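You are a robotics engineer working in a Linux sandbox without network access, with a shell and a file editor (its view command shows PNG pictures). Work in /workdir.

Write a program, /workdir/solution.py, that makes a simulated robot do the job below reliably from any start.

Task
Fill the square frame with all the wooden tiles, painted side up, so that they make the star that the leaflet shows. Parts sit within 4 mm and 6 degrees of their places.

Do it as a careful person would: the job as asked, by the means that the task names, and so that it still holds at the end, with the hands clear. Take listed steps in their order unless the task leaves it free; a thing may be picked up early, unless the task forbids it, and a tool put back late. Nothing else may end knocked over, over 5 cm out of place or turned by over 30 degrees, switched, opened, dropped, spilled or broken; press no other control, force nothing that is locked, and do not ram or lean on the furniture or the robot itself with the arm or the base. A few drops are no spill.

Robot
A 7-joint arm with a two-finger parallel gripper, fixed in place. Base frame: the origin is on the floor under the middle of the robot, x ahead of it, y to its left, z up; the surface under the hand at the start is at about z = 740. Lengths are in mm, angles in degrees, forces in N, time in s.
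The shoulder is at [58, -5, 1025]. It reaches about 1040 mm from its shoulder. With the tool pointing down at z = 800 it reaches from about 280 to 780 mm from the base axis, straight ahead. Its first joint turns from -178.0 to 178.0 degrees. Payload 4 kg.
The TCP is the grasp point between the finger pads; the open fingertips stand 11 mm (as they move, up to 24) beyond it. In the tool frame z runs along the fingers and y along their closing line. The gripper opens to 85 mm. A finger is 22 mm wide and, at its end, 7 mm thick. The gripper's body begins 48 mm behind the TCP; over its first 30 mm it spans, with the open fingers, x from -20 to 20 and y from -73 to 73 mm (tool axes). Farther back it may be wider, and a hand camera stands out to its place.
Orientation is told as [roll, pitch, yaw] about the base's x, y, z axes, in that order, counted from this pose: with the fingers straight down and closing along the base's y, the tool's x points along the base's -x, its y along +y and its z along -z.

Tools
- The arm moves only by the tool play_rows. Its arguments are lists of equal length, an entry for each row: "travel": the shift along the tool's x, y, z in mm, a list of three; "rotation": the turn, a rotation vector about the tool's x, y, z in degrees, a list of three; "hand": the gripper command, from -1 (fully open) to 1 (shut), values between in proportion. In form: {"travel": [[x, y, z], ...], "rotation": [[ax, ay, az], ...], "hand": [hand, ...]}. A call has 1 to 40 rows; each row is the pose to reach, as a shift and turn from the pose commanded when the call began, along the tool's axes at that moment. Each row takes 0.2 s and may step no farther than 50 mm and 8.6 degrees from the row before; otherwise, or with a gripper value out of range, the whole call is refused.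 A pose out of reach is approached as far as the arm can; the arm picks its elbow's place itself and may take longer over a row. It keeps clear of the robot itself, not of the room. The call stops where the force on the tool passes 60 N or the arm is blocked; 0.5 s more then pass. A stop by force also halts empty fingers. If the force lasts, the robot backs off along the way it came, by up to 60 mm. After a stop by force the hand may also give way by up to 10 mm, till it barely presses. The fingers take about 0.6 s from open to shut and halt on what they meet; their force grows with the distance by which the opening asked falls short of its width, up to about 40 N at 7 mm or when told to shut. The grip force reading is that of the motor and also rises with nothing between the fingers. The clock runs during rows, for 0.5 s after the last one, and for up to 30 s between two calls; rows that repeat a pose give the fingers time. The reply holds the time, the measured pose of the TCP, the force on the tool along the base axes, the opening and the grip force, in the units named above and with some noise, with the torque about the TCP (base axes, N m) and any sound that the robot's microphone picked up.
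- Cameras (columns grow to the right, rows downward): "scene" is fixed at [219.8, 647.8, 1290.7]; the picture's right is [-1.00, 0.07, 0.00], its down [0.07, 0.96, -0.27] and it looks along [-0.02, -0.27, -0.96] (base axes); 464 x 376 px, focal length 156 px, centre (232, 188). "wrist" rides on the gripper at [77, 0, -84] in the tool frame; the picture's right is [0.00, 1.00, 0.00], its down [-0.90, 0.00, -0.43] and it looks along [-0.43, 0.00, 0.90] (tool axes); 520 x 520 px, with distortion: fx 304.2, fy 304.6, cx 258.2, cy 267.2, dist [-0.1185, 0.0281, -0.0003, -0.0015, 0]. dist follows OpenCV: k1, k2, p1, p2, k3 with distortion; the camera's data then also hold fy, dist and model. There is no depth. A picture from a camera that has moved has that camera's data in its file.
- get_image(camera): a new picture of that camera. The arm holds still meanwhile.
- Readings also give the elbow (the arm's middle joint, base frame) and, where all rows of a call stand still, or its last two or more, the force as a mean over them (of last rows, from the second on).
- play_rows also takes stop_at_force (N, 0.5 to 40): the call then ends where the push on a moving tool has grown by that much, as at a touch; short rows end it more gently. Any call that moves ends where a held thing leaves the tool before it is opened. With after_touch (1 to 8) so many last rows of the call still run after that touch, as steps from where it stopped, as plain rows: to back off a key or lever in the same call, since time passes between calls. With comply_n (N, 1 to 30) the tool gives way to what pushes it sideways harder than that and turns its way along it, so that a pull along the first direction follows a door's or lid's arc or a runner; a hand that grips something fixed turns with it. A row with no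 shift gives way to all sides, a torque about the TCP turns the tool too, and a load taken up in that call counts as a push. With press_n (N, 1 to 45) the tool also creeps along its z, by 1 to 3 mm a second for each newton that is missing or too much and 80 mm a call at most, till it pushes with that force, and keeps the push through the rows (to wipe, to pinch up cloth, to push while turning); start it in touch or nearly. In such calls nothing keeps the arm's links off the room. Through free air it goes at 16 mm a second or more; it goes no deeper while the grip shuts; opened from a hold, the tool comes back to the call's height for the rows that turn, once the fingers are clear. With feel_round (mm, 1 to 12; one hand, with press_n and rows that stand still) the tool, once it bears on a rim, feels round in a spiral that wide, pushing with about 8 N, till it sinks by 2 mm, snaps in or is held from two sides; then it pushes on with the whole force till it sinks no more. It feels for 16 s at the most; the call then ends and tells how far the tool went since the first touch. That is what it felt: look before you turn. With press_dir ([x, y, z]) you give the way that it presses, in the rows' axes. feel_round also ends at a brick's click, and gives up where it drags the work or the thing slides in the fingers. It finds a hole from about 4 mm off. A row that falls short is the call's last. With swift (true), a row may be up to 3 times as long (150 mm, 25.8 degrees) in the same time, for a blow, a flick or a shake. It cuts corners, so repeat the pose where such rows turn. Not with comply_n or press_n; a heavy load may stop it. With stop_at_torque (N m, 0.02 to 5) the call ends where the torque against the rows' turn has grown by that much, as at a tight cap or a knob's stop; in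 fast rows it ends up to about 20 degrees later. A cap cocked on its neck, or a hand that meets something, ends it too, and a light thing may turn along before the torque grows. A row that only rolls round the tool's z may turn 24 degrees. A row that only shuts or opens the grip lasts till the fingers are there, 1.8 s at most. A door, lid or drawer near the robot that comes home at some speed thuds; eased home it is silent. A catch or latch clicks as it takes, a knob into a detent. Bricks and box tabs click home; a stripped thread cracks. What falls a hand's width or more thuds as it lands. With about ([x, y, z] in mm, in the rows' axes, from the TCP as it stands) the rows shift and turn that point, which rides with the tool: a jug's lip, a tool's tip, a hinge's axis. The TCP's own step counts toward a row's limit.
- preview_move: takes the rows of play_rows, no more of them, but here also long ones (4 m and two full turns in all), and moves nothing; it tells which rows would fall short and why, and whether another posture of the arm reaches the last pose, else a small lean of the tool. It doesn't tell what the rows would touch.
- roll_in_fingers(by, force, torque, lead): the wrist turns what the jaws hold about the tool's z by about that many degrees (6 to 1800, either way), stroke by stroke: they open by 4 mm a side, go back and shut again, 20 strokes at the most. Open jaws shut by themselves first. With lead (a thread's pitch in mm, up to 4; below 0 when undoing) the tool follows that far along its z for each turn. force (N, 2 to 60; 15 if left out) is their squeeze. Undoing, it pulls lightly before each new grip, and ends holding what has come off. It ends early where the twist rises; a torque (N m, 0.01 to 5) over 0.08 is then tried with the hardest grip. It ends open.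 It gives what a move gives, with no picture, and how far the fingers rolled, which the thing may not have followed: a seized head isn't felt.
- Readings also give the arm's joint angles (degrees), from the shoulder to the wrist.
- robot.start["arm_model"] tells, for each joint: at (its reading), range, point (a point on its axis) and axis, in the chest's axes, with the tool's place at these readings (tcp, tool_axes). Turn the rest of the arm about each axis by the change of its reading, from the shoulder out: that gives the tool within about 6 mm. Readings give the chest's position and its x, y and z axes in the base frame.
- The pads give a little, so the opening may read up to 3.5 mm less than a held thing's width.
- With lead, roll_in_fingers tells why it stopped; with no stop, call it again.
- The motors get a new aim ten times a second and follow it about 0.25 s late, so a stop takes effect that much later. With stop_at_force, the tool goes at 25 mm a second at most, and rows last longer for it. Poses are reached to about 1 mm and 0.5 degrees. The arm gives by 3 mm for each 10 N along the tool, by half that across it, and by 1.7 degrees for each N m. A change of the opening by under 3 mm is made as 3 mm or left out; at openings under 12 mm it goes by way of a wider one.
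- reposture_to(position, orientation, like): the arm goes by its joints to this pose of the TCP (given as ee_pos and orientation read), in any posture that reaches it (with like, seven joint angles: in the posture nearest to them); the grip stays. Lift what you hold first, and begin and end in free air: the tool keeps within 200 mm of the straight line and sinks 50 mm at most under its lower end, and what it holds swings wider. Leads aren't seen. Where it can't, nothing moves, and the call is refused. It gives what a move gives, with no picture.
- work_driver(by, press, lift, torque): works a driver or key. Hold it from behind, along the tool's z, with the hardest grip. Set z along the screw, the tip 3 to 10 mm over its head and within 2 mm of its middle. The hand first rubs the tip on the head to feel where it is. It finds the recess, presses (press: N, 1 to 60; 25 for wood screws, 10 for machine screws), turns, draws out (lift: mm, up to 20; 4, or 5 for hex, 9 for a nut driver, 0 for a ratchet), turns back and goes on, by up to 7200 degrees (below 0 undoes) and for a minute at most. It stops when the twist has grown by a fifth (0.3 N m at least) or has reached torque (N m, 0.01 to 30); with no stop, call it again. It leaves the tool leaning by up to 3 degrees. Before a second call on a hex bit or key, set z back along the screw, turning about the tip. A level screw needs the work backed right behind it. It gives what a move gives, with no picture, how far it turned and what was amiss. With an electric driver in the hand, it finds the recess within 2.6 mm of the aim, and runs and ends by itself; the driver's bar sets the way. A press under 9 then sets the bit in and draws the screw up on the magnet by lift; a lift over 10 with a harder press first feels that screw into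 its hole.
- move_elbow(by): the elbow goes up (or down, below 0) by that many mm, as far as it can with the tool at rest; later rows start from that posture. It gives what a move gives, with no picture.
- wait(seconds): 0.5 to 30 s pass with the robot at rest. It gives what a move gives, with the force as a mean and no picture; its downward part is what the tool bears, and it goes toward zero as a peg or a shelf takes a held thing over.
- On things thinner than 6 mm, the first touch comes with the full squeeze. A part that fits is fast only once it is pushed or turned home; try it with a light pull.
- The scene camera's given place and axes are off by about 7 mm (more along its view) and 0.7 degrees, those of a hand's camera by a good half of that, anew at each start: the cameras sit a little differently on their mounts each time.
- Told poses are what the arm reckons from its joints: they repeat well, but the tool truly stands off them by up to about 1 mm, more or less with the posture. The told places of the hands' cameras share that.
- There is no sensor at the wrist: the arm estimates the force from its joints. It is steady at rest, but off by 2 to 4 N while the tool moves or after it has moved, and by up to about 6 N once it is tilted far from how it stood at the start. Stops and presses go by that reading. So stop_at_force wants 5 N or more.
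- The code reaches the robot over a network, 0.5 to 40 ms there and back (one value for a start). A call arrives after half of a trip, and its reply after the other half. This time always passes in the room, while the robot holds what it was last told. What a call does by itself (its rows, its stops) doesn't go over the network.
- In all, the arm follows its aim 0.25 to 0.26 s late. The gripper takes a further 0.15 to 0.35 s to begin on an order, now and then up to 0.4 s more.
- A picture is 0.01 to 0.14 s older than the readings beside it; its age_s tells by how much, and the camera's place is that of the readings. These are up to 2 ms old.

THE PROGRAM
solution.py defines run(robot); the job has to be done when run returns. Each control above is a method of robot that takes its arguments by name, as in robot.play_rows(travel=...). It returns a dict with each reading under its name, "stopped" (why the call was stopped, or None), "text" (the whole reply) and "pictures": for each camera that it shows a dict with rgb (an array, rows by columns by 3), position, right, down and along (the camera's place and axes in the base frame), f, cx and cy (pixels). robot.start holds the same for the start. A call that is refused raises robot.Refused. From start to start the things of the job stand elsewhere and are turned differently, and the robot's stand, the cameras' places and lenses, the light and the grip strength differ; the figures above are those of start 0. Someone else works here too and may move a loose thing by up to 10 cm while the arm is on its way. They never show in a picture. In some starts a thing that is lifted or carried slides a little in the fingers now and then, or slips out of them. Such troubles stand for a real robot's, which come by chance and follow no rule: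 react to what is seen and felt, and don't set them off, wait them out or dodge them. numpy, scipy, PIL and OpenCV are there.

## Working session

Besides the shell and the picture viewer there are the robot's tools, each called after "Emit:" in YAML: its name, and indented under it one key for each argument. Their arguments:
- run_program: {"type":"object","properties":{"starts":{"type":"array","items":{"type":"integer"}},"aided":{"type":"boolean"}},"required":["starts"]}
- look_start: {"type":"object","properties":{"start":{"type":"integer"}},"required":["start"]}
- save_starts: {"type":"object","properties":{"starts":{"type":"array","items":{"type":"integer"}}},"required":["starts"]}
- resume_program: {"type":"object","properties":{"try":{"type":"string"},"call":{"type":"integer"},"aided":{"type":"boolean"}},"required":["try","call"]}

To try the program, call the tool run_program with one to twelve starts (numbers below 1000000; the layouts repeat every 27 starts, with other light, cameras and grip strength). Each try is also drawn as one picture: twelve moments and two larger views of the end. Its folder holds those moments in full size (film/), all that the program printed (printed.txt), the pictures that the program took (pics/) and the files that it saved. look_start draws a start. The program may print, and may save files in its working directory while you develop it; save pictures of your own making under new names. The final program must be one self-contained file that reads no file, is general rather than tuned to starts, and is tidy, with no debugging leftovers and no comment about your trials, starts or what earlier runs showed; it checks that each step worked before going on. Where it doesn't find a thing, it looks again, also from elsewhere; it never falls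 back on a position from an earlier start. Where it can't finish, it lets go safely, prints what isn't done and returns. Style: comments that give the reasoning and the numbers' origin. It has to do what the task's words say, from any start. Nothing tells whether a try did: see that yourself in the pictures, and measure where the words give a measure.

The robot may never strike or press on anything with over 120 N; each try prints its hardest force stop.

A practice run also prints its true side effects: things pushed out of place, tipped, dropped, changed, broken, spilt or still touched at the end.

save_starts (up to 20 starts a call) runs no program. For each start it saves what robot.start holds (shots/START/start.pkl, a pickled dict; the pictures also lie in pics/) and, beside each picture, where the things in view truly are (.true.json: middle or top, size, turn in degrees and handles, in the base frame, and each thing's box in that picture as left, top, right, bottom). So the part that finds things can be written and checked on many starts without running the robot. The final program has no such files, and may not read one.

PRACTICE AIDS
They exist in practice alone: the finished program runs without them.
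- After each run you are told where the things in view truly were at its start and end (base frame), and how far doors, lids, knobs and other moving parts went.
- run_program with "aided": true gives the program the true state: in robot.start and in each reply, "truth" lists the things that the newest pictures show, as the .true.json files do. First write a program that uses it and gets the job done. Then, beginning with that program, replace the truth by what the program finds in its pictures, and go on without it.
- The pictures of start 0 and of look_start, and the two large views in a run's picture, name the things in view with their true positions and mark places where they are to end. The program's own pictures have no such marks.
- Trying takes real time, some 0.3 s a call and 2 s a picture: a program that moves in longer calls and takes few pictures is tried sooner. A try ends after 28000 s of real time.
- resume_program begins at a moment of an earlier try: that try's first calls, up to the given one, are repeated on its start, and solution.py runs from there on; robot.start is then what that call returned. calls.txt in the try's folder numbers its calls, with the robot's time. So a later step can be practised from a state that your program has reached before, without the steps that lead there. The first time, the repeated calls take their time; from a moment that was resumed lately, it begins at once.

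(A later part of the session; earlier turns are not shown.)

```bash
cd /workdir && cat src/50_view.py src/60_find.py
```

```text
# ---------------------------------------------------------------- pictures

FULL = np.log(255.0 + 4.0)   # a full channel, as View.logs


class Camera:
    """What is learnt about a camera during the job. It is shared by that
    camera's pictures, so that older ones gain from a later calibration."""

    def __init__(self):
        self.fix = Pose()          # from the told place of the camera to the true one
        self.table = np.zeros(3)   # how the table looks to it, as View.logs


class View:
    """A picture with the camera's place and, for the wrist camera, the hand's state."""

    def __init__(self, picture, known, tool=None, width=0.0):
        self.rgb = picture["rgb"]
        self.size = np.array(self.rgb.shape[1::-1])
        self.focal = np.array([picture["f"], picture.get("fy", picture["f"])])
        self.centre = np.array([picture["cx"], picture["cy"]])
        self.dist = np.array(picture.get("dist", np.zeros(5)), float)
        axes = np.array([picture["right"], picture["down"], picture["along"]]).T
        self.told = Pose(Rotation.from_matrix(axes).as_matrix(), picture["position"])
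        self.known, self.tool = known, tool
        self.held = []        # the tile in the hand, if any
        self.colours = None   # see colour_maps
        self.fingers = [Body(part.shape, tool @ part.pose) for part in hand_parts(width)[:PARTS_IN_VIEW]] if tool else []
        # Wood grain and shadows are mostly lightness, so lightness counts half.
        self.lab = cv2.cvtColor(self.rgb.astype(np.float32) / 255, cv2.COLOR_RGB2Lab) * np.float32([0.5, 1, 1])
        # In logarithms, shade is the same shift in all channels and a colour cast a fixed one.
        self.logs = np.log(cv2.GaussianBlur(self.rgb.astype(np.float32), (0, 0), 0.8) + 4.0)

    @property
    def camera(self):
        return self.told @ self.known.fix

    def project(self, points):
        """Pixels of points; those behind or far beside the camera land off the picture."""
        local = self.camera.local(points)
        xy = local[..., :2] / np.maximum(local[..., 2:], 1e-3)
        x, y = xy[..., 0], xy[..., 1]
        k1, k2, p1, p2, k3 = self.dist
        r2 = np.minimum(x * x + y * y, 2.5)
        gain = 1 + r2 * (k1 + r2 * (k2 + r2 * k3))
        skew = np.stack([2 * p1 * x * y + p2 * (r2 + 2 * x * x), p1 * (r2 + 2 * y * y) + 2 * p2 * x * y], -1)
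        return np.clip((xy * gain[..., None] + skew * (r2 < 2.5)[..., None]) * self.focal + self.centre, -2e4, 2e4)

    def on_level(self, pixels, z):
        """Where the sight lines through the pixels meet the height z."""
        matrix = np.array([[self.focal[0], 0, self.centre[0]], [0, self.focal[1], self.centre[1]], [0, 0, 1]])
        xy = cv2.undistortPointsIter(np.array(pixels, float).reshape(-1, 1, 2), matrix, self.dist, None, None,
                                     (cv2.TERM_CRITERIA_COUNT, 12, 0))[:, 0]
        rays, eye = unit(np.c_[xy, np.ones(len(xy))]) @ self.camera.R.T, self.camera.p
        return eye + rays * ((z - eye[2]) / np.minimum(rays[:, 2:], -0.05))

    def inside(self, pixels, border=2.0):
        return ((pixels >= border) & (pixels <= self.size - 1 - border)).all(axis=-1)

    @staticmethod
    def sample(image, pixels):
        grid = np.float32(pixels).reshape(len(pixels), -1, 2)
        values = cv2.remap(image, grid, None, cv2.INTER_LINEAR, borderMode=cv2.BORDER_REPLICATE)
        return values.reshape(pixels.shape[:-1] + image.shape[2:])

    def hidden(self, points, bodies=()):
        """Which points are off the picture, or behind the fingers or the bodies."""
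        out, eye = ~self.inside(self.project(points)), self.camera.p
        for body in bodies:
            out |= body.blocks(eye, points, 0.3)
        for finger in self.fingers:
            out |= finger.blocks(eye, points, 1.0)
        return out

    def cover(self, bodies, grow=0):
        """Mask of the pixels that the bodies take up, widened by grow pixels."""
        mask = np.zeros(self.rgb.shape[:2], np.uint8)
        for body in bodies:
            points = body.pose(body.shape.wires)
            points = points[self.camera.local(points)[:, 2] > 5.0]
            if len(points) > 2:
                cv2.fillConvexPoly(mask, cv2.convexHull(np.int32(self.project(points) * 4 + 0.5)), 1, cv2.LINE_8, 2)
        return cv2.dilate(mask, np.ones((2 * grow + 1,) * 2, np.uint8)) > 0

    def tones(self):
        """Redness, blueness and lightness of each pixel, counted from the table's."""
        red, green, blue = np.moveaxis(self.logs - np.float32(self.known.table), -1, 0)
        return red - green, blue - green, green


class Edges:
    """Sample points on edges, each with the way along its edge and into its face."""

    def __init__(self, segments, view, others=()):
        rows = [np.zeros((0, 9))]
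        for start, end, inward in segments:
            length = np.linalg.norm(end - start)
            count = int(np.clip(length / 2.5, 4, 45))
            # Corners are left out: there the search would meet the next edge.
            points = start + unit(end - start) * np.linspace(2.5, length - 2.5, count)[:, None]
            rows.append(np.c_[points, np.tile(np.r_[unit(end - start), inward], (count, 1))])
        rows = np.vstack(rows)
        self.view = view
        self.points, self.ways, self.inward = np.split(rows[~view.hidden(rows[:, :3], others)], 3, axis=1)

    def measure(self, reach):
        """Search reach pixels to both sides of each sample for the step away from
        its face's colour. Gives the step's offset (pixels, outward), a weight from
        its contrast, and how the sample's own offset changes as it moves in the room."""
        view, points = self.view, self.points
        if not len(points):
            return np.zeros(0), np.zeros(0), np.zeros((0, 3))
        pixels, *beside = view.project(points + np.vstack([np.zeros(3), 0.1 * np.eye(3)])[:, None])
        slopes = np.stack(beside - pixels, -1) / 0.1
        way = unit(np.einsum("nij,nj->ni", slopes, self.ways))
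        out = way[:, ::-1] * [1, -1]
        out *= -np.sign(np.einsum("ni,nij,nj->n", out, slopes, self.inward))[:, None]
        steps = np.arange(-reach - 2.0, reach + 2.01, 0.5)
        line = pixels[:, None] + steps[:, None] * out[:, None]
        profile = np.mean([view.sample(view.lab, line + k * way[:, None]) for k in (-2, -1, 0, 1, 2)], axis=0)
        change = profile[:, 2:] - profile[:, :-2]
        rise = np.linalg.norm(change, axis=2)
        if reach <= 4:
            # Near the answer the face's own colour is known: a step back toward it is another edge.
            away = profile[:, 2:] - profile[:, :3].mean(axis=1, keepdims=True)
            rise = np.where(np.einsum("nsc,nsc->ns", change, away) > 0, rise, 0.0)
        steps = steps[1:-1]
        peak = (rise[:, 1:-1] >= rise[:, :-2]) & (rise[:, 1:-1] > rise[:, 2:])
        merit = np.sqrt(rise[:, 1:-1]) * peak * np.exp(-(steps[1:-1] / (reach + 1.0)) ** 2)
        best, n = merit.argmax(axis=1) + 1, np.arange(len(points))
        before, top, after = (rise[n, best + k] for k in (-1, 0, 1))
        offset = steps[best] + 0.25 * (before - after) / np.minimum(before - 2 * top + after, -1e-6)
        weight = np.clip((top - 1.0) / 4.0, 0.0, 1.0) * (merit.max(axis=1) > 0)
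        weight *= view.inside(line[:, 0]) & view.inside(line[:, -1])
        return np.where(weight > 0, offset, 0.0), weight, np.einsum("ni,nij->nj", out, slopes)


def twist_rows(points, slopes, centre):
    """How the offsets change as a body shifts (mm) and turns about centre (degrees)."""
    return np.c_[slopes, np.radians(np.cross(points - centre, slopes))]


def robust_solve(rows, offsets, weights, reach, give, pull):
    """Least squares that lets go of outliers. give is how far each unknown may be
    expected to stray from pull; edges are good to 0.7 pixels. Also tells which
    share of the samples then lies on an edge, to a pixel or (from close by) 0.7 mm."""
    step, scale = np.zeros(rows.shape[1]), max(reach / 4.0, 0.5)
    stiff = 1.0 / np.asarray(give, float) ** 2
    for widen in (3.0, 2.0, 1.0, 1.0):
        w = weights / (1 + ((offsets - rows @ step) / (scale * widen)) ** 2) ** 2 / 0.7 ** 2
        step = np.linalg.solve(rows.T @ (rows * w[:, None]) + np.diag(stiff), rows.T @ (w * offsets) + stiff * pull)
    on_edge = np.abs(offsets - rows @ step) < np.maximum(1.0, 0.7 * np.linalg.norm(rows[:, :3], axis=1))
    return step, np.sum(on_edge & (weights > 0.1)) / (len(rows) + 5.0)


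# How far a fit may move a thing: mm along and degrees about x, y and z.
FLAT = np.array([10.0, 10.0, 1e-3, 1e-3, 1e-3, 10.0])
FREE = np.array([10.0, 10.0, 10.0, 10.0, 10.0, 10.0])


def fit(things, views, give, others=(), reaches=(6, 4, 3, 2, 2), axes=np.eye(3)):
    """Move the things, as one, onto their edges in the views. give counts along the
    given axes. Returns the share of their visible edges that the pictures bear out."""
    basis, total = np.kron(np.eye(2), axes), np.zeros(6)
    for reach in reaches:
        centre, samples = things[0].pose.p, []
        for view in views:
            for thing in things:
                edges = Edges(thing.segments(view), view, [body for body in others if body is not thing])
                offsets, weights, slopes = edges.measure(reach)
                samples.append(np.c_[twist_rows(edges.points, slopes, centre) @ basis, offsets, weights])
        samples = np.vstack(samples)
        step, share = robust_solve(samples[:, :6], samples[:, 6], samples[:, 7], reach, give, -total)
        total += step
        motion = Pose(p=centre).nudged(basis @ step) @ Pose(p=-centre)
        for thing in things:
            thing.pose = motion @ thing.pose
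    return share


def calibrate(frame, views):
    """Find the wrist camera's true place on the hand, and the frame's place, from
    views of the frame from all round. Each view may be off a little by itself, as
    the arm's reckoning depends on its posture. Returns the share of edges borne out."""
    known, count = views[0].known, len(views)
    give = np.r_[[4.0] * 3, [1.0] * 3, 20.0, 20.0, 10.0, np.tile([0.08] * 3 + [0.008] * 3, count)]
    total = np.zeros(len(give))
    for reach in (14, 14, 8, 4, 3, 2, 2):
        samples = []
        for i, view in enumerate(views):
            edges = Edges(frame.segments(view), view)
            offsets, weights, slopes = edges.measure(reach)
            camera = -twist_rows(edges.points, slopes, view.camera.p)
            samples.append(np.c_[camera @ np.kron(np.eye(2), view.told.R),
                                 twist_rows(edges.points, slopes, frame.pose.p)[:, [0, 1, 5]],
                                 np.kron(np.eye(count)[i], camera), offsets, weights])
        samples = np.vstack(samples)
        step, share = robust_solve(samples[:, :-2], samples[:, -2], samples[:, -1], reach, give, -total)
        total += step
        known.fix = known.fix.nudged(step[:6])
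        frame.pose = frame.pose.nudged(np.r_[step[6:8], 0, 0, 0, step[8]])
        for view, own in zip(views, step[9:].reshape(-1, 6)):
            view.told = view.told.nudged(own)
    return share


# ------------------------------------------------- finding the larger things

class Plan:
    """A square map of one level of the room, drawn from pictures."""

    def __init__(self, centre, half, cell, z):
        self.cell = cell
        steps = np.arange(-half, half + 1.0, cell)
        x, y = np.meshgrid(centre[0] + steps, centre[1] + steps)
        self.points = np.stack([x, y, np.full_like(x, z)], -1)

    def draw(self, views, images):
        """The mean of the views' images on the map, and where any view sees it."""
        total, count = 0.0, 0.0
        for view, image in zip(views, images):
            pixels = view.project(self.points)
            seen = view.inside(pixels) & (view.sample(np.float32(view.cover(view.fingers, 3)), pixels) == 0)
            total, count = total + view.sample(np.float32(image), pixels) * seen, count + seen
        return np.float32(total / np.maximum(count, 1)), np.float32(count > 0)

    def means(self, drawn, yaw, x_span, y_span):
        """At each cell, the mean over a rectangle laid out from that cell at this yaw.
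        Parts that no view has seen draw the mean toward 0."""
        corners = block(x_span, y_span, (0, 1)).corners[:4] @ spin(yaw).T / self.cell
        half = int(np.abs(corners).max()) + 2
        kernel = np.zeros((2 * half + 1,) * 2, np.uint8)
        cv2.fillConvexPoly(kernel, np.int32((corners[:, :2] + half) * 16), 255, cv2.LINE_AA, 4)
        kernel = np.float32(kernel / kernel.sum())
        values, seen = (cv2.filter2D(image, -1, kernel, borderType=cv2.BORDER_CONSTANT) for image in drawn)
        return values / np.maximum(seen, 0.5)

    def peaks(self, score, yaws, count, apart):
        """The best (score, pose) of score(yaw), at least apart mm from each other."""
        scores = np.array([score(yaw) for yaw in yaws])
        best, found = scores.max(axis=0), []
        for _ in range(count):
            cell = np.unravel_index(best.argmax(), best.shape)
            found.append((best[cell], Pose(spin(yaws[scores[:, cell[0], cell[1]].argmax()]), self.points[cell])))
            best[np.linalg.norm(self.points - self.points[cell], axis=2) < apart] = -np.inf
        return found


def find_frame(view, centre, reach=400.0):
    """The frame in one picture, within reach of a point; or None. Its rim is lighter than
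    what lies to either side of it, and warmer than the table, whatever the light."""
    plan = Plan(centre, reach + 150.0, 4.0, TABLE + FLOOR + RIM)
    within = np.linalg.norm((plan.points - centre)[..., :2], axis=2) < reach
    light = plan.draw([view], [view.logs[..., 1]])
    warm = plan.draw([view], [view.logs[..., 0] - view.logs[..., 2]])

    def score(yaw):
        sides = []
        for side in yaw + np.arange(4) * 90.0:
            inner, rim, outer = (plan.means(light, side, span, (-75, 75)) for span in ((68, 77), (87, 97), (107, 114)))
            warmer = plan.means(warm, side, (87, 97), (-75, 75)) - plan.means(warm, side, (107, 114), (-75, 75))
            sides.append(np.clip(rim - inner, -0.1, 0.15) + np.clip(rim - outer, -0.1, 0.15) + np.clip(warmer, -0.1, 0.2))
        return (np.mean(sides, axis=0) + np.min(sides, axis=0)) * cv2.erode(light[1], np.ones((35, 35))) * within

    for merit, pose in plan.peaks(score, np.arange(0.0, 90.0, 4.0), 3, 60.0):
        frame = Frame(pose.raised(-RIM))
        # An uncalibrated camera shows the frame up to 12 mm too high or low.
        share = fit([frame], [view], [10.0, 10.0, 6.0, 0.7, 0.7, 10.0])
        note("frame?", round(merit, 2), round(share, 2), frame.pose.p.round())
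        if merit > 0.3 and share > 0.55:
            return Frame(Pose(spin(frame.pose.yaw), frame.pose.p).at_height(TABLE + FLOOR))
    return None


def learn_table(frame, views):
    """Take the table's colour from just outside the frame: the bluer half of what
    shows there is table, the rest may be boards, tiles or leaflet."""
    ring = frame.pose([along(a) * (OUTER + 14.0) + along(a + 90.0) * s - UP * FLOOR
                       for a in range(0, 360, 90) for s in range(-100, 101, 5)])
    logs = np.vstack([view.sample(view.logs, view.project(ring))[~view.hidden(ring, frame.bodies)] for view in views])
    warmth = logs[:, 0] - logs[:, 2]
    views[0].known.table = np.median(logs[np.abs(warmth - np.percentile(warmth, 30)) < 0.04], axis=0)


def table_pixels(view, slack=0.09):
    red, blue, light = view.tones()
    return (np.abs(red - blue) < slack) & (np.abs(red) < 0.08) & (light > -0.8)


def find_boards(frame, table_top, views):
    """The boards: rectangles that are nowhere the table's colour, with table round them."""
    plan = Plan(frame.pose.p, 640.0, 5.0, TABLE + BOARD.height)
    table = plan.draw(views, [table_pixels(view) for view in views])
    wood = plan.draw(views, [np.subtract(*view.tones()[:2]) > 0.4 for view in views])
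    x, y = BOARD.outline.max(axis=0)

    def score(yaw):
        rims = [plan.means(table, yaw + a, (p + 5, p + 20), (-q, q)) for a, p, q in
                ((0, x, y), (90, y, x), (180, x, y), (270, y, x))]
        return plan.means(wood, yaw, (-x, x), (-y, y)) + np.mean(rims, axis=0) / 2 - 2 * plan.means(table, yaw, (-x, x), (-y, y))

    boards = []
    for merit, pose in plan.peaks(score, np.arange(0.0, 180.0, 3.0), 3, 210.0):
        board = Body(BOARD, pose.raised(-BOARD.height / 2))
        if np.linalg.norm(board.pose.p - frame.pose.p) < 190.0:
            continue
        share = fit([board], views, FLAT, reaches=(8, 4, 2, 2))
        note("board?", round(merit, 2), round(share, 2), board.pose.p.round(1), round(board.pose.yaw, 1))
        if merit > 0.8 and share > 0.5 and table_top.distance(board.pose.p - UP * 30.0) < 0:
            boards.append(board)
    return boards[:2]


def find_leaflet(frame, views):
    """The leaflet, by its foot: a long strip of white paper, with table before it
    and coloured print behind it. Or None."""
    plan = Plan(frame.pose.p, 560.0, 5.0, TABLE)
    tones = [view.tones() for view in views]
    papers = [(np.abs(red) < 0.1) & (np.abs(red - blue - 0.17) < 0.13) & (light > 0.1) | (view.rgb.min(axis=2) > 248)
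              for view, (red, blue, light) in zip(views, tones)]
    paper = plan.draw(views, papers)
    table = plan.draw(views, [table_pixels(view) & ~white for view, white in zip(views, papers)])
    ink = plan.draw(views, [(red < -0.12) | (red > 0.55) for red, _, _ in tones])
    half = (-LEAFLET.height / 2, LEAFLET.height / 2)

    def score(yaw):
        return (plan.means(paper, yaw, (1, 20), half) + plan.means(table, yaw, (-12, -2), half)
                - plan.means(table, yaw, (1, 80), half) + np.minimum(10.0 * plan.means(ink, yaw, (20, 120), half), 0.5))

    # It faces the robot, give or take.
    merit, foot = plan.peaks(score, heading(frame.pose.p) + np.arange(-70.0, 71.0, 1.5), 1, 0.0)[0]
    note("leaflet?", round(merit, 2), foot.p.round(), round(foot.yaw, 1))
    if merit < 1.3:
        return None
    return Body(LEAFLET, foot @ Pose(turn([90.0, 0, 0]), [-LEAFLET.outline[0, 0], 0, 0]))


def find_table(frame, views):
    """The part of the table top that has been seen, as a slab."""
    plan = Plan(frame.pose.p, 800.0, 8.0, TABLE)
    table = plan.draw(views, [table_pixels(view, 0.06) for view in views])[0]   # strict, as the walls are grey too
    table = cv2.morphologyEx(np.uint8(table > 0.5), cv2.MORPH_OPEN, np.ones((3, 3)))
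    labels = cv2.connectedComponents(table)[1]
    near = labels[(np.linalg.norm(plan.points - frame.pose.p, axis=2) < 300.0) & (table > 0)]
    sizes = np.bincount(near)
    points = plan.points[np.isin(labels, np.flatnonzero(sizes > 0.1 * sizes.max()))]
    return Body(Prism(hull(points), 40.0), Pose(p=UP * (TABLE - 20.0)))
```

```bash
cd /workdir && cat src/65_tiles.py
```

```text
# --------------------------------------------------------- finding the tiles

def colour_maps(view, room):
    """For each kind's paint and for bare wood, how much each pixel looks like it,
    from -1 to 1; 0 where it can't be told. The limits lie midway between the tones
    of the paints and those of the boards (redness 0.26, blueness -0.37) and table."""
    red, blue, light = view.tones()
    warm = red - blue
    # In strong light the red channel is full first; such a pixel is redder than it reads.
    burnt = view.logs[..., 0] > FULL - 0.02
    maps = {SQUARE: (-red - 0.14) / 0.07, RED: (red - 0.58) / 0.12,
            YELLOW: np.minimum(-blue - red - 0.3 - 0.1 * burnt, red - 0.05 + 0.1 * burnt) / 0.08}
    # White paint is pale against wood, though its sides take on some of the wood's glow.
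    pale = np.maximum((blue + 0.17) / 0.04, np.minimum((blue + 0.24) / 0.06, 0.0))
    pale = np.minimum.reduce([pale, (red + 0.08) / 0.04, (0.35 - red) / 0.05, (light + 0.9) / 0.2])
    # Against the table it is only a little warmer or lighter than the table close by,
    # or, where that is nearly white itself, full in all channels.
    on_wood = view.cover(room.bases)
    plain = np.float32(table_pixels(view) & ~on_wood & (light < 0.35))
    around = [cv2.blur(tone * plain, (121, 121)) / (cv2.blur(plain, (121, 121)) + 0.02) for tone in (warm, light)]
    unlike = np.maximum.reduce([(cv2.GaussianBlur(warm, (0, 0), 1.0) - around[0] - 0.045) / 0.025,
                                (light - around[1] - 0.25) / 0.08, (view.logs.min(axis=2) - FULL + 0.022) / 0.015])
    maps[TRIANGLE] = np.where(cv2.erode(np.uint8(on_wood), np.ones((7, 7))), pale, np.minimum(pale, unlike))
    # A tile's bare wood (warmth 0.37) is paler than the frame's floor (0.51) and the boards (0.64).
    # In their glow it can be as warm as they are, so there warmth doesn't speak against it.
    bare = np.minimum.reduce([(-blue - 0.13) / 0.04, (red + 0.02) / 0.04, -maps[RED], -maps[YELLOW]])
    maps["bare"] = np.minimum(bare, np.where(on_wood, np.maximum((0.47 - warm) / 0.08, 0.0) * ~burnt, 1.0))
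    # The rim is as pale as a tile, and so are wall and floor beyond the table.
    grid = np.stack(np.meshgrid(*(np.linspace(0, n - 1, 65) for n in view.size)), -1)
    beyond = room.table.distance(view.on_level(grid, TABLE - 1.0)).reshape(65, 65)
    doubt = (cv2.resize(beyond, tuple(view.size)) > 0) & ~on_wood | view.cover(room.frame.bodies[1:], 2)
    for key in (TRIANGLE, "bare"):
        # Opening removes the thin fringe where wood blurs into the table.
        maps[key] = cv2.morphologyEx(np.where(doubt, np.minimum(maps[key], 0), maps[key]), cv2.MORPH_OPEN, np.ones((5, 5)))
    # Another paint may be a tile in front, so it counts less against a kind than the background does.
    painted = np.maximum.reduce([maps[kind] for kind in KINDS]) > 0.5
    maps = {key: np.where(painted & (key in KINDS), np.maximum(image, -0.4), image) for key, image in maps.items()}
    unknown = view.cover(view.fingers + ([room.leaflet] if room.leaflet else []), 4)
    unknown[[0, -1]] = unknown[:, [0, -1]] = True
    return {key: np.float32(np.clip(image, -1.0, 1.0) * ~unknown) for key, image in maps.items()}


def area_sum(row_sums, pixels, edges, count=12):
    """For many convex figures at once, the sum of an image over each. row_sums are
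    its running sums along the rows; pixels holds each figure's corners."""
    a, b = (pixels[:, edges[:, k], None] for k in (0, 1))
    top, bottom = a[..., 1].min(axis=1), a[..., 1].max(axis=1)
    y = top + (bottom - top) * (np.arange(count, dtype=np.float32) + 0.5) / count
    part = (y[:, None] - a[..., 1]) / (b[..., 1] - a[..., 1] + 1e-4)
    x, crossed = a[..., 0] + part * (b[..., 0] - a[..., 0]), np.abs(part - 0.5) <= 0.501
    left, right = (View.sample(row_sums, np.stack([k * np.where(crossed, k * x, -3e4).max(axis=1) - 0.5, y], -1))
                   for k in (-1, 1))
    return ((right - left) * (bottom - top)).mean(axis=1)


class Match:
    """How well poses of a tile near a point fit the colours in some views."""

    def __init__(self, kind, point, views):
        self.kind, self.looks = kind, []
        for view in views:
            colours = view.colours
            scale = (view.camera.local(point)[2] / view.focal[0]) ** 2 / len(views)
            self.looks.append((view, np.cumsum(colours[kind] * np.float32(scale), axis=1),
                               np.cumsum((colours["bare"] - colours[kind]) * np.float32(scale), axis=1)))
        edges = np.array(kind.shape.edges)
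        self.outline = np.vstack([edges[(edges[:, 2] < 2)], edges[(edges[:, 2] > edges[:, 3]) & (edges[:, 3] > 1)]])
        self.underside = edges[edges[:, 2] == 1]

    def __call__(self, R, p):
        """The area (square mm) of right colour under each pose, less that of wrong colour."""
        corners = np.einsum("nij,cj->nci", R, self.kind.shape.corners) + p[:, None]
        score = -30.0 * np.maximum(TABLE - 1.0 - corners[..., 2].min(axis=1), 0.0)
        for view, paint, bare in self.looks:
            pixels = np.float32(view.project(corners))
            shows = np.einsum("ni,ni->n", R[..., 2], p - view.camera.p) > self.kind.height / 2
            score += area_sum(paint, pixels, self.outline) + shows * area_sum(bare, pixels, self.underside)
        return score

    def climb(self, R, p, spread, rounds=14, axes=np.eye(3)):
        """Improve many poses by ever smaller random steps, dropping the worst on the
        way. spread counts as give does in fit. Returns the survivors, best first."""
        dice, score = np.random.default_rng(len(p)), self(R, p)
        for k in range(rounds):
            keep = np.argsort(-score)[:int(100 * 0.08 ** (k / (rounds - 1)))]
            R, p, score, n = R[keep], p[keep], score[keep], len(keep)
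            tries = 480 // n
            steps = dice.normal(size=(tries * n, 2, 3)) * np.reshape(spread, (2, 3)) * 0.15 ** (k / rounds)
            steps = steps * dice.uniform(0.2, 1.0, (tries * n, 1, 1)) @ axes.T
            new_R = Rotation.from_rotvec(steps[:, 1], degrees=True).as_matrix() @ np.tile(R, (tries, 1, 1))
            new_p = steps[:, 0] + np.tile(p, (tries, 1))
            new = self(new_R, new_p)
            best = new.reshape(tries, n).argmax(axis=0) * n + np.arange(n)
            better = new[best] > score
            R[better], p[better], score[better] = new_R[best[better]], new_p[best[better]], new[best[better]]
        return [Pose(R[i], p[i]) for i in np.argsort(-score)]


def seeing(views, point, room, most=5):
    """The nearest views that show the point well."""
    probes = point + np.array([[0, 0, 0], [18, 0, 0], [-18, 0, 0], [0, 18, 0], [0, -18, 0]])
    good = [view for view in views if not view.hidden(probes, [room.leaflet] if room.leaflet else []).any()]
    return sorted(good, key=lambda view: np.linalg.norm(view.camera.p - point))[:most]


def colouring(tile, views, others):
    """How well the faces of a tile that the views show have their colours, from -1 to 1."""
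    shape, total, weight = tile.shape, 0.0, 1e-6
    for view in views:
        sight = unit(tile.pose.local(view.camera.p))
        for k, face in enumerate(shape.faces):
            middle = shape.corners[face].mean(axis=0)
            points = tile.pose([middle + part * (c - middle) for c in shape.corners[face] for part in (0.3, 0.7)])
            share = max(sight @ shape.normals[k] - 0.15, 0.0) * (1.0 if k < 2 else 0.5) * ~view.hidden(points, others)
            values = view.sample(view.colours["bare" if k == 1 else tile.kind], view.project(points))
            total, weight = total + share @ values, weight + share @ np.where(values, 1.0, 0.1)
    return total / weight


def settle(tile, views, room):
    """Fit a tile to its edges. If it then lies about flat on something, it lies exactly
    so. Returns the share of its edges that the views bear out, 0 if its colours are wrong."""
    others = [body for body in room.near(tile.pose.p, 80.0) if body is not tile]
    start = tile.pose
    share = fit([tile], views, FREE, others)
    # Turned over it would have the same edges; only the colours tell which side is painted.
    over = Pose(turn([180.0, 0.0, 0.0]))
    if colouring(Tile(tile.kind, tile.pose @ over), views, others) > colouring(tile, views, others) + 0.02:
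        start, tile.pose = start @ over, tile.pose @ over
        share = fit([tile], views, FREE, others, (3, 2, 2))
    for pose in (start, tile.pose):
        up = pose.R[:, 2]
        z = min(room.levels(pose.p, 20.0) + tile.kind.height / 2, key=lambda z: abs(z - pose.p[2]))
        if abs(up[2]) > np.cos(np.radians(7.0)) and abs(pose.p[2] - z) < 3.5:
            flat = Tile(tile.kind, Pose(shortest_turn(up, UP * np.sign(up[2])) @ pose.R, pose.p).at_height(z))
            flat_share = fit([flat], views, FLAT + [0, 0, 0.3, 0, 0, 0], others, (4, 3, 2, 2))
            if flat_share > 0.85 * share and abs(flat.pose.p[2] - z) < 2.0:
                tile.pose, share = flat.pose.at_height(z), flat_share
                break
    return share * (colouring(tile, views, others) > 0.25)


def locate(kind, seed, views, room):
    """The tile of this kind near the seed, in whatever way it lies; or None. The colours
    lead to within some 20 degrees of its pose, and the edges decide."""
    dice, match, found = np.random.default_rng(0), Match(kind, seed, views), []

    def weigh(pose):
        tile = Tile(kind, pose)
        share = settle(tile, views, room)
        found.append((share, match(tile.pose.R[None], tile.pose.p[None])[0], tile))
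        return max(found, key=lambda entry: entry[0] * entry[1])

    # Most tiles lie flat, so that is always tried by itself, either side up.
    for flip in (0.0, 180.0):
        R = Rotation.from_euler("xz", [(flip, yaw) for yaw in dice.uniform(0, 360, 400)], degrees=True).as_matrix()
        p = seed + dice.normal(size=(400, 3)) * 7.0
        p[:, 2] = dice.choice(room.levels(seed, 30.0), 400) + kind.height / 2
        weigh(match.climb(R, p, [5.0, 5.0, 0.0, 0.0, 0.0, 12.0], 8)[0])
    R, p = Rotation.from_quat(dice.normal(size=(2000, 4))).as_matrix(), seed + dice.normal(size=(2000, 3)) * 7.0
    tried = []
    for pose in match.climb(R, p, [6.0, 6.0, 5.0, 16.0, 16.0, 16.0]):
        if all(angle_between(pose.R[:, 2], up) > 10.0 for up in tried):
            tried.append(pose.R[:, 2])
            share, area, tile = weigh(pose)
    if share < 0.8 or abs(tile.pose.R[2, 2]) < 0.999:
        start = tile.pose
        for angle in range(0, 360, 60):
            share, area, tile = weigh(start @ Pose(turn(along(angle) * 14.0)))
    note("tile?", kind.name, seed.round(), len(views), "share %.2f area %.0f" % (share, area), tile.pose.p.round(1), round(tile.tilt))
    apart = all(body.gaps(tile.shape, tile.pose.R[None], tile.pose.p[None])[0] > -4.0 for body in room.near(seed, 80.0))
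    return tile if share > 0.5 and area > 250.0 and apart else None


def strike_out(view, tiles):
    """Pixels that known tiles explain say nothing about others."""
    explained = view.cover(tiles, 3)
    for image in view.colours.values():
        image[explained] = 0.0


def blobs(view, kind, room):
    """(area, place) of each patch of this kind's colour on the table that could be a tile.
    A tile has a sharp outline, whereas glare fades out softly."""
    mask = (view.colours[kind] > 0.2) | ((view.colours["bare"] > 0.55) & (kind is TRIANGLE))
    mask = cv2.morphologyEx(np.uint8(mask), cv2.MORPH_OPEN, np.ones((5, 5)))
    count, labels, stats, middles = cv2.connectedComponentsWithStats(mask)
    outline = mask > cv2.erode(mask, np.ones((3, 3)))
    steps = cv2.morphologyEx(view.logs, cv2.MORPH_GRADIENT, np.ones((7, 7)))[outline].max(axis=1)
    for k in range(1, count):
        point = view.on_level([middles[k]], TABLE + 22.0)[0]
        area = stats[k, cv2.CC_STAT_AREA] * (view.camera.local(point)[2] / view.focal[0]) ** 2
        if (200.0 < area < 15000.0 and room.table.distance(point - UP * 40.0) < 10.0
                and np.median(steps[labels[outline] == k]) > 0.06):
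            yield area, point


def update_tiles(views, room, close_by=()):
    """Bring the room's tiles up to date with the views: follow those that are known, drop
    those that are gone, add the new. Returns the places of colours still unexplained.
    Tiles that aren't close by were measured better before, so they are only checked."""
    for view in views:
        view.colours = colour_maps(view, room)
    for tile in list(room.tiles):
        near = seeing(views, tile.pose.p, room)
        others = [body for body in room.near(tile.pose.p, 80.0) if body is not tile]
        if len(near) > 1 and (tile in close_by or colouring(tile, near, others) < 0.4):
            tile.examined = False
            if settle(tile, near, room) < 0.6:
                room.tiles.remove(tile)
    known = list(room.tiles)
    for view in views:
        strike_out(view, known)
    unexplained = []
    for kind in (RED, YELLOW, SQUARE, TRIANGLE):   # the tall ones hide the others
        tried = []
        for _, seed in sorted((blob for view in views for blob in blobs(view, kind, room)), key=lambda blob: -blob[0]):
            near = seeing(views, seed, room)
            if any(np.linalg.norm(seed - p) < 20.0 for p in tried) or any(tile.distance(seed) < 8.0 for tile in room.tiles):
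                continue
            tried.append(seed)
            tile = locate(kind, seed, near, room) if len(near) > 1 else None
            if tile:
                room.tiles.append(tile)
                for view in views:
                    strike_out(view, [tile])
            else:
                unexplained.append((kind, seed))
    return [(kind, seed) for kind, seed in unexplained if all(tile.distance(seed) > 12.0 for tile in room.tiles)]


def strays(view, room, point, reach):
    """Does the view show tile colours near the point that no known tile explains?"""
    view.colours = colour_maps(view, room)
    strike_out(view, room.tiles + view.held)
    return any(area > 300.0 and np.linalg.norm((place - point)[:2]) < reach
               for kind in KINDS for area, place in blobs(view, kind, room))


def follow_tile(tile, view, room, least_share=0.55):
    """Fit a known tile to one view, which tells little about its height and tilt.
    False, and the tile is left as it was, if it isn't made out there."""
    others, before = [body for body in room.near(tile.pose.p, 80.0) if body is not tile] + view.held, tile.pose
    share = fit([tile], [view], FLAT if tile.flat else [3.0, 3.0, 0.15, 0.3, 0.3, 2.0], others)
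    colour = colouring(tile, [view], others)
    note("  follow", tile.kind.name[:5], "%.2f %.2f" % (share, colour), before.step_to(tile.pose).round(2))
    if share < least_share or colour < -0.2:
        tile.pose = before
    return tile.pose is not before


def follow_frame(views, room):
    """Fit the frame, with the tiles in it, to the views. It seems to stand a little
    differently in each posture of the arm. False if it isn't where it was."""
    things = [room.frame] + room.framed
    before = [thing.pose for thing in things]
    for thing, pose in zip(things, before):
        thing.pose = pose.raised(TABLE + FLOOR - before[0].p[2])
    bodies = [body for view in views for body in view.held] + room.tiles
    joint = fit(things, views, FLAT + [0, 0, 0.1, 0, 0, 0], bodies)
    share = fit([Frame(room.frame.pose)], views, FLAT / 100, bodies, (2,))
    note("frame share %.2f %.2f" % (joint, share), before[0].step_to(room.frame.pose).round(2))
    share = max(share, joint)
    if share < 0.55:
        for thing, pose in zip(things, before):
            thing.pose = pose
    return share >= 0.55


def follow_held(tile, view, room):
    """Fit the held tile. The pads keep it centred and square to them, so it can only
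    have slid along them or swung about their line. False if it isn't made out."""
    axes, start, others = view.tool.R, tile.pose, []
    share = fit([tile], [view], [3.0, 0.5, 0.1, 0.02, 0.02, 0.5], others, axes=axes)
    slid = Tile(tile.kind, start)
    if share < 0.8:
        view.colours = colour_maps(view, room)
        strike_out(view, room.tiles)
        R, p = np.tile(start.R, (100, 1, 1)), np.tile(start.p, (100, 1))
        slid.pose = Match(tile.kind, start.p, [view]).climb(R, p, [4.0, 0.0, 3.0, 0.0, 8.0, 0.0], 10, axes)[0]
    slid_share = fit([slid], [view], [8.0, 0.3, 8.0, 0.1, 8.0, 0.5], others, axes=axes)
    note("held %.2f %.2f" % (share, slid_share), *[np.r_[(d := start.step_to(t.pose))[:3] @ axes, d[3:] @ axes].round(2) for t in (tile, slid)])
    # With more freedom a fit is always a little better, so only a clear gain shows a slide.
    if slid_share > share + 0.15:
        tile.pose, share = slid.pose, slid_share
    return share > 0.5
```

```bash
cd /workdir && cat src/70_plan.py
```

```text
# ---------------------------------------------------------------- planning

DEPTH = 6.0       # of the fingertips down a tile's side; its neighbours end 5 to 8 mm under its top
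LET_GO = 7.0      # the opening grows by this to release, little enough for the neighbours
WAY_OUT = 25.0    # after this much of the way back, the opened fingers are clear of a tile
STAND_OFF = 55.0  # the last look at a tile is from this far back along the fingers
FLIGHT = TABLE + 95.0   # lowest TCP height on the way: a held tile then clears those on the boards
PAD = np.array([(x, 0.0, -z) for x in range(-10, 11, 2) for z in range(1, 20, 2)])   # 2 mm apart, from the tip


class Grasp:
    """A way to take a tile: hold is the tool's pose in the tile's axes once it is gripped.
    The hand may come in turned from that by cant; the pads then turn the tile as they shut."""

    def __init__(self, tile, hold, cant, width, opening, cost):
        self.tile, self.hold, self.cant, self.width, self.opening, self.cost = tile, hold, cant, width, opening, cost

    @property
    def pose(self):
        return self.tile.pose @ self.hold @ self.cant

    @property
    def stand_off(self):
        return self.pose @ Pose(p=-STAND_OFF * UP)


def grasps(tile, room, arm, for_laying):
    """The ways to take a tile that are in reach and touch nothing else. A grip for
    laying is shallow, centred, on the painted side and nearly square to the tile."""
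    found, (kind, normal) = [], (tile.kind, tile.pose.R[:, 2])
    upper = normal if normal[2] >= 0 or for_laying else -normal
    # Only a leaning hand reaches a far tile, and it may have to lean along the closing line, too.
    far = not for_laying and arm.spare_reach(TOOL_DOWN, tile.pose.p) < 0
    for middle, closing, width, demerit in kind.grips:
        y, by_faces = tile.pose.R @ closing, closing[2] > 0.5
        # A grip by friction alone squeezes out a tile that stands on its side.
        if abs(y[2]) > 0.85 or (for_laying and demerit) or (demerit > 1.0 and abs(normal[2]) < 0.7):
            continue
        straight = unit(y * y[2] - UP) if by_faces else -upper
        outward = np.sign(y @ along(arm.azimuth(tile.pose.p)))
        tip, cants = UP * finger_tip(width), (0.0, 8.0, 15.0) if far and demerit <= 1.0 else (0.0,)
        if for_laying:
            choices = itertools.product(range(-12, 13, 6), (0.0, -1.8), (0.0,), cants)
        elif by_faces:
            choices = itertools.product(range(-90, 91, 9), (0.0, 3.0, -3.0), (0.0, -6.0, 6.0, -12.0, 12.0), cants)
        else:
            choices = itertools.product(range(-90, 91, 6), (0.0, 3.0, -2.0, -4.5), (0.0, -5.0, 5.0), cants)
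        poses, turns, costs = [], [], []
        for pitch, deeper, aside, cant in choices:
            z = turn(y * pitch) @ straight
            lean = angle_between(z, -UP)
            anchor = tile.pose(middle) + (-5.0 * z if by_faces else upper * (kind.height / 2 - DEPTH))
            anchor += z * width / 2 * np.sin(np.radians(cant))   # the depth counts for the higher finger
            for sign in (1, -1) * int(lean < 76.0):
                R = np.array([np.cross(sign * y, z), sign * y, z]).T
                turns.append(Pose(turn([-sign * outward * cant, 0.0, 0.0]), tip) @ Pose(p=-tip))
                poses.append(Pose(R, anchor + R @ ([aside, 0.0, deeper] - tip)))
                costs.append(demerit + lean / 80.0 + abs(aside) / 12.0 + cant / 8.0
                             + (abs(pitch) / 12.0 - deeper if for_laying else max(-deeper, 0.0) ** 2 / 8.0 - deeper / 15.0))
        R, p = stack([pose @ canted for pose, canted in zip(poses, turns)])
        # After a mishap the choice is shaken up, so as not to repeat it.
        costs = costs + arm.awkward(R, p) + np.random.default_rng(tile.mishaps).uniform(0, min(tile.mishaps, 3), len(p))
        # A grip by the faces needs a fair part of the pads (in square mm) on the tile.
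        pads = (PAD + tip) @ R.transpose(0, 2, 1) + p[:, None]
        area = 4.0 * (tile.distance(pads) < 0).sum(axis=1) if by_faces else np.full(len(p), np.inf)
        costs += np.maximum(130.0 - area, 0.0) / 50.0
        left = np.flatnonzero((arm.spare_reach(R, p) > 0) & (area > 60.0))
        left = left[room.clearance(R[left], p[left], width, ignore=tile) > 0.3]
        # Open wide where there is room, to allow for errors; else only just enough.
        for extra, demerit in ((17.0, 0.0), (11.0, 0.4), (6.0, 1.2)):
            opening = min(width + extra, 85.0)
            spare = room.clearance(R[left], p[left], opening)
            for i, gap in zip(left[spare > 1.0], spare[spare > 1.0]):
                found.append(Grasp(tile, tile.pose.inverse() @ poses[i], turns[i], width, opening,
                                   costs[i] + demerit + max(4.0 - gap, 0.0) / 4.0))
            left = left[spare <= 1.0]
    return found


def route(room, arm, start, joints, goal, width, held=None):
    """Legs of a clear way, up, across and down, and the joints at its end; None if none is found."""
    need = min(room.clearance(*stack([start, goal]), width, held).min(), 8.0) - 0.5
    for rise, inward in ((0, 0), (35, 0), (35, 70), (100, 0), (100, 140), (200, 140)):
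        stops = []
        for pose in (start, goal):
            stop = pose.at_height(max(start.p[2], goal.p[2], FLIGHT) + rise)
            toward_robot = -along(arm.azimuth(stop.p))
            stop = stop.shifted(toward_robot * inward)
            for _ in range(3):
                stop = stop.shifted(toward_robot * max(-arm.spare_reach(stop.R, stop.p), 0.0))
            stops.append(stop)
        stops = [b for a, b in zip([start] + stops, stops + [goal]) if np.abs(a.step_to(b)).max() > 1e-6] or [goal]
        legs, end = arm.legs(start, joints, stops)
        if legs is None:
            continue
        poses = [pose for a, b, laps in legs for pose in arm.line(a, b, laps, 10.0, 5.0)]
        if room.clearance(*stack(poses), width, held).min() >= need:
            return legs, end
    return None, joints


def approach(room, arm, grasp):
    """The joints at the grasp if the hand can get there from where it is, else None."""
    way_in = arm.line(grasp.stand_off, grasp.pose, 0, 8.0)
    if room.clearance(*stack(way_in), grasp.opening).min() < 0.5:
        return None
    legs, joints = route(room, arm, arm.aim, arm.joints, grasp.stand_off, arm.opening)
    return joints if legs and arm.legs(grasp.stand_off, joints, [grasp.pose])[0] else None


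def hover_height(room):
    """How high over the frame's floor a tile waits for the last look before it goes in."""
    return max([RIM] + [tile.corners[:, 2].max() - room.frame.pose.p[2] for tile in room.framed]) + 10.0


def plan_laying(tile, places, room, arm):
    """A grasp and a place (the tile's pose in the frame's axes) such that the tile
    can go straight in. None if it has to be set down and gripped anew first."""
    options = [(grasp, place @ Pose(spin(angle))) for grasp in grasps(tile, room, arm, True)
               for place in places for angle in range(0, 360, tile.kind.period)]
    if not options:
        return None
    R, p = stack([room.frame.pose @ place @ grasp.hold for grasp, place in options])
    rise, widths = hover_height(room), np.array([grasp.width for grasp, _ in options])
    # The fingers may stop on a neighbour with the tile 3 mm over the floor; it is well down its slot by then.
    spare = np.minimum.reduce([room.clearance(R, p + 3.0 * UP, widths[0] + more, ignore=tile) for more in (0.0, LET_GO)])
    free = room.clearance(R, p + rise * UP, widths[0], ignore=tile, enough=25.0)
    twist = [np.linalg.norm(turn_vector(grasp.pose.R.T @ axes)) for (grasp, _), axes in zip(options, R)]
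    cost = np.array([grasp.cost for grasp, _ in options]) + arm.awkward(R, p) + np.array(twist) / 500.0 - free / 25.0
    cost[(spare < 0.5) | (arm.spare_reach(R, p + rise * UP) < 0)] = np.inf
    joints = {}
    for i in [i for i in np.argsort(cost) if cost[i] < np.inf][:25]:
        grasp, place = options[i]
        if grasp not in joints:
            joints[grasp] = approach(room, arm, grasp)
        if joints[grasp] is not None and arm.legs(grasp.stand_off, joints[grasp], [Pose(R[i], p[i]).raised(rise)])[0]:
            return grasp, place
    return None


class Release:
    """The best slant at which to let go of a held tile over a flat top. A tile comes to rest
    on the face that the plumb line from its middle passes through, so a hand that leans
    far enough tips it from its side, or from its back, to lie painted side up.
    down is the plumb line in the tool's axes; height is that of the TCP over the top."""

    SLANTS = np.array([turn(along(angle) * lean) @ UP for angle in range(0, 360, 15) for lean in np.arange(3.0, 79.0, 2.5)])
    TO_GO = np.array([12.0, 0.0, 6.0])   # the work left if it lands on its back, its underside, a side

    def __init__(self, kind, hold, width):
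        shape, corners = kind.shape, hold.local(kind.shape.blunt)
        downs = np.vstack([-hold.R[2], UP, self.SLANTS])
        plumb = downs @ hold.R.T
        # How far inside each face's outline the plumb line passes, in degrees.
        inside = np.full((len(downs), len(shape.faces)), np.inf)
        for a, b, face, _ in shape.edges:
            inside[:, face] = np.minimum(inside[:, face], plumb @ unit(np.cross(shape.blunt[a], shape.blunt[b])))
        face, sure = inside.argmax(axis=1), np.degrees(np.arcsin(inside.max(axis=1)))
        fall = np.degrees(np.arccos(np.clip((plumb * shape.normals[face]).sum(axis=1), -1, 1)))
        tile_low = (downs @ corners.T).max(axis=1)
        drop = np.maximum(self.hand_low(round(width), downs) - tile_low, 0.0)
        cost = self.TO_GO[np.minimum(face, 2)] + fall / 40.0 + drop / 5.0 + np.maximum(18.0 - sure, 0.0) / 4.0 + (1.0 - downs[:, 2]) / 2.0
        cost[(drop > 6.0) | (downs[:, 2] < 0.2)] = 99.0
        # Held by its sides, a tile tips reliably only about the fingers' closing line.
        cost += 20.0 * np.maximum(np.abs(downs[:, 1]) - 0.12, 0.0) * (abs(hold.R[2, 1]) < 0.5)
        # A tile that lies on a finger topples over its tip unless it stands steady on it and
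        # the top. If it reaches far up between the fingers, they may drag it along.
        on_finger = np.flatnonzero((np.abs(downs[:, 1]) > 0.4) & (cost < 99.0))
        steady = self.steadiness(shape, hold, width, downs[on_finger]) - drop[on_finger]
        between = finger_tip(width) - corners[:, 2].min()
        cost[on_finger] += np.maximum(5.0 - steady, 0.0) / 2.0 + 8.0 * (steady < 1.0) + max(between - 15.0, 0.0) / 8.0
        best = cost.argmin()
        self.cost, self.down, self.fall = cost[best], downs[best], fall[best]
        self.height = tile_low[best] + drop[best]
        self.kind, self.hold, self.width = kind, hold, width

    @staticmethod
    def hand_low(width, downs):
        """How far the hand, shut on the tile or opened, reaches down from the TCP at each slant."""
        return np.max([(downs @ part.corners.T).max(axis=1) + margin + 1.0 for opening in (width, width + LET_GO)
                       for part, margin in zip(hand_parts(round(opening)), HAND_MARGINS)], axis=0)

    @staticmethod
    def steadiness(shape, hold, width, downs):
        """How far (mm) the plumb line passes inside what bears the tile at each slant:
        the lower fingertip, the tile's lowest corner, and the next if that is as good as level with it."""
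        corners = hold.local(shape.blunt[:len(shape.corners)])
        depths = downs @ corners.T
        lowest = np.argsort(-depths, axis=1)[:, :2]
        level = np.ptp(np.take_along_axis(depths, lowest, 1), axis=1, keepdims=True) < 1.5
        tips = np.array([[-9.0, 0.0, finger_tip(width)], [9.0, 0.0, finger_tip(width)]])
        tips = tips + np.sign(downs[:, None, 1:2]) * [0.0, width / 2, 0.0]
        feet = np.hstack([tips, corners[np.where(level, lowest, lowest[:, :1])]]) - hold.local(np.zeros(3))
        a, b = np.array(list(itertools.permutations(range(4), 2))).T
        ways = unit(np.cross(feet[:, a] - feet[:, b] + 1e-6, downs[:, None]))
        return (ways @ feet.transpose(0, 2, 1)).max(axis=2).min(axis=1)


def way_out(R):
    """The way in which the opened fingers first leave a tile, at one pose or many: back along
    themselves, but level where one of them lies under the tile and would lift it."""
    return np.where(np.abs(R[..., 2, 1:2]) > 0.4, unit(-R[..., 2] * [1, 1, 1e-3]), -R[..., 2])


def plan_setting(release, room, arm, start, joints, ignore=None):
    """The tool's pose for setting a tile down on a free spot in easy reach, or None."""
    cells = Plan(room.frame.pose.p, 560.0, 16.0, TABLE).points.reshape(-1, 3)
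    reach = np.linalg.norm((cells - arm.shoulder)[:, :2], axis=1)
    cells = cells[(reach > 400.0) & (reach < arm.REACH - 45.0)]
    radius = release.kind.shape.radius + release.fall / 4.0
    spots = []
    for base in [room.table] + room.boards:
        top = base.corners[0, 2]
        # It has to lie well within its base, most of all the table, and clear of what stands on that.
        spare = -base.shape.outline_distance(base.pose.local(cells)) - (radius + 25.0 if base is room.table else radius - 15.0)
        for body in room.bodies:
            if body is not ignore and body.corners[:, 2].max() > top + 2.0:
                spare = np.minimum(spare, -radius + Prism(hull(body.corners), 1.0).outline_distance(cells))
        spots += [(np.linalg.norm(cell - room.frame.pose.p) / 300.0 - min(gap, 25.0) / 12.0, np.r_[cell[:2], top])
                  for cell, gap in zip(cells, spare) if gap > 3.0]
    spots = sorted(spots, key=lambda spot: spot[0])[:150:2]
    slant, held = shortest_turn(release.down, -UP), Tile(release.kind, release.hold.inverse())
    poses, cost = [], []
    for (merit, spot), angle in itertools.product(spots, range(0, 360, 20)):
        R = spin(angle) @ slant
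        poses.append(Pose(R, np.r_[(spot - R @ held.pose.p)[:2], spot[2] + release.height]))
        cost.append(merit + np.linalg.norm(turn_vector(start.R.T @ R)) / 400.0)
    if not poses:
        return None
    R, p = stack(poses)
    opened = release.width + LET_GO
    out = p + WAY_OUT * way_out(R)
    spare = np.minimum.reduce([room.clearance(R, stop + 7.0 * UP, opened, ignore=ignore)
                               for stop in (p, out, out - 20.0 * R[..., 2] - 4.0 * UP)])
    cost = np.array(cost) + arm.awkward(R, p) - spare / 4.0
    cost[(spare < 7.0) | (arm.spare_reach(R, p) < 10.0)] = np.inf
    for i in [i for i in np.argsort(cost) if cost[i] < np.inf][:120]:
        away = Pose(R[i], out[i] - 20.0 * R[i][:, 2])
        legs, end = arm.legs(start, joints, [poses[i].raised(30.0), poses[i], away])
        # The arm has to get out again, too, which it doesn't once the wrist is wound far round.
        if (legs and arm.excess(end) < -4.0 and abs(end[4]) < 125.0
                and arm.legs(away, end, [away.raised(60.0), arm.view_pose(p[i], 90.0, -165.0)])[0]):
            return poses[i]
    return None


def plan_fetching(tile, room, arm):
    """The grasp that brings a tile nearest to lying painted side up on a free spot; or None."""
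    options = grasps(tile, room, arm, False)
    costs = [grasp.cost + Release(tile.kind, grasp.hold, grasp.width).cost for grasp in options]
    # The best ones are much alike, so some from further down the list are tried as well.
    order = np.argsort(costs)
    for i in np.r_[order[:25], order[25::len(order) // 25 + 1]]:
        grasp = options[i]
        joints = approach(room, arm, grasp)
        release = Release(tile.kind, grasp.hold, grasp.width)
        if joints is not None and plan_setting(release, room, arm, grasp.stand_off, joints, tile):
            note("fetch: cost %.1f, of it release %.1f, fall %.0f" % (costs[i], release.cost, release.fall), grasp.width, grasp.pose.R[:, 2].round(2), release.down.round(2))
            return grasp
    return None


def slides(tile, room, arm):
    """The level shifts that a tile has room for, first those that bring it into the open and into reach."""
    middle, low = tile.pose.p, tile.corners[:, 2].min()
    shifts = np.array([along(angle) * length for angle in range(0, 360, 15) for length in (20.0, 45.0)])
    p = middle + shifts[:, None] * np.linspace(0.0, 1.0, 8)[:, None]
    # On its way it must not meet anything, nor leave what it lies on.
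    spare = np.minimum(-room.table.shape.outline_distance(room.table.pose.local(p)) - 30.0, 25.0)
    for body in room.near(middle, 120.0):
        if body.corners[:, 2].max() > low + 3.0 and body is not tile:
            gaps = body.gaps(tile.shape, np.tile(tile.pose.R, (spare.size, 1, 1)), p.reshape(-1, 3))
            spare = np.minimum(spare, gaps.reshape(spare.shape))
        elif body in room.boards and body.shape.outline_distance(body.pose.local(middle)) < 0:
            spare = np.minimum(spare, -body.shape.outline_distance(body.pose.local(p)))
    merit = spare[:, -1] + 0.3 * np.minimum(arm.spare_reach(TOOL_DOWN, p[:, -1]), 40.0)
    free = spare.min(axis=1) > np.minimum(spare[:, 0], 2.0) - 0.5
    return shifts[free][np.argsort(-merit[free])]


def plan_sliding(tile, room, arm):
    """For a tile that can't be gripped: where the shut fingers start, their shift, and whether
    they drag the tile by its top, for want of room to push it from behind. Or None."""
    middle, tip = tile.pose.p, hand_parts(0)[0].corners[:4]
    tip = np.vstack([tip, tip * [1, -1, 1]])
    rise = tile.shape.normals @ tile.pose.R[2]
    top = middle + UP * (tile.shape.offsets[rise > 0.01] / rise[rise > 0.01]).min()
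    for shift, dragging, side in itertools.product(slides(tile, room, arm), (False, True), (-90, -270, -135, -225, -180)):
        way = unit(shift)
        gap = 0.0 if dragging else 14.0
        # Pressed behind its middle, a tall tile doesn't topple.
        point = top - way * (6.0 if dragging else ((middle - tile.corners) @ way).max() + gap)
        if not dragging:
            point[2] = room.levels(point, 15.0).max() + 4.0
        pose = arm.view_pose(point, finger_tip(0.0), side)
        corners = pose(tip)
        pose = pose.shifted(point - corners[corners[:, 2] < corners[:, 2].min() + 1.0].mean(axis=0))
        stops = [pose.raised(STAND_OFF), pose, pose.shifted(shift + way * gap / 2)]
        if (room.clearance(*stack(arm.line(*stops[:2], 0, 10.0)), 0.0, ignore=tile if dragging else None).min() > 1.0
                and room.clearance(*stack(arm.line(*stops[1:], 0, 10.0)), 0.0, ignore=tile).min() > 1.0
                and point[2] < top[2] - 0.3 * gap + 0.1):
            legs, joints = route(room, arm, arm.aim, arm.joints, stops[0], arm.opening)
            if legs and arm.legs(stops[0], joints, stops[1:])[0]:
                return pose, stops[2].p - pose.p, dragging
    return None


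def plan_entry(kind, goal, room):
    """Poses that take a tile down into its slot, and its least room on the way. Just
    over each level of neighbours it moves to where it clears them best, if need be right
    up against the taller ones that it is already between. Just over the floor it moves home."""
    floor, span = room.frame.pose.p[2], np.arange(-4.2, 4.3, 0.3)
    steps = np.array(list(itertools.product(span, span, np.arange(-2.0, 2.1, 0.5))))
    R = Rotation.from_euler("z", steps[:, 2], degrees=True).as_matrix() @ goal.R
    p = goal.p + steps * [1, 1, 0]
    astray = np.hypot(steps[:, 0], steps[:, 1]) + np.radians(np.abs(steps[:, 2])) * kind.shape.radius
    levels = {}
    for body in room.near(goal.p, kind.shape.radius + 8.0):
        top = round((body.corners[:, 2].max() - floor) / 2.0) * 2.0
        if top > 2.0 and body.gaps(kind.shape, *stack([goal]))[0] < 8.0:
            levels[top] = np.minimum(levels.get(top, np.inf), body.gaps(kind.shape, R, p))
    way, passed, least = [], np.full(len(p), np.inf), np.inf
    for top in sorted(levels, reverse=True):
        best = np.argmax(np.minimum(levels[top], 1.6) + 3.0 * np.minimum(passed - 0.3, 0.0) - 0.1 * astray)
        way.append((Pose(R[best], p[best]), top + 2.5))
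        passed, least = np.minimum(passed, levels[top]), min(least, levels[top][best])
    best = np.argmax(3.0 * np.minimum(passed - 0.3, 0.0) - astray)
    return way + [(Pose(R[best], p[best]), 0.0)], least
```

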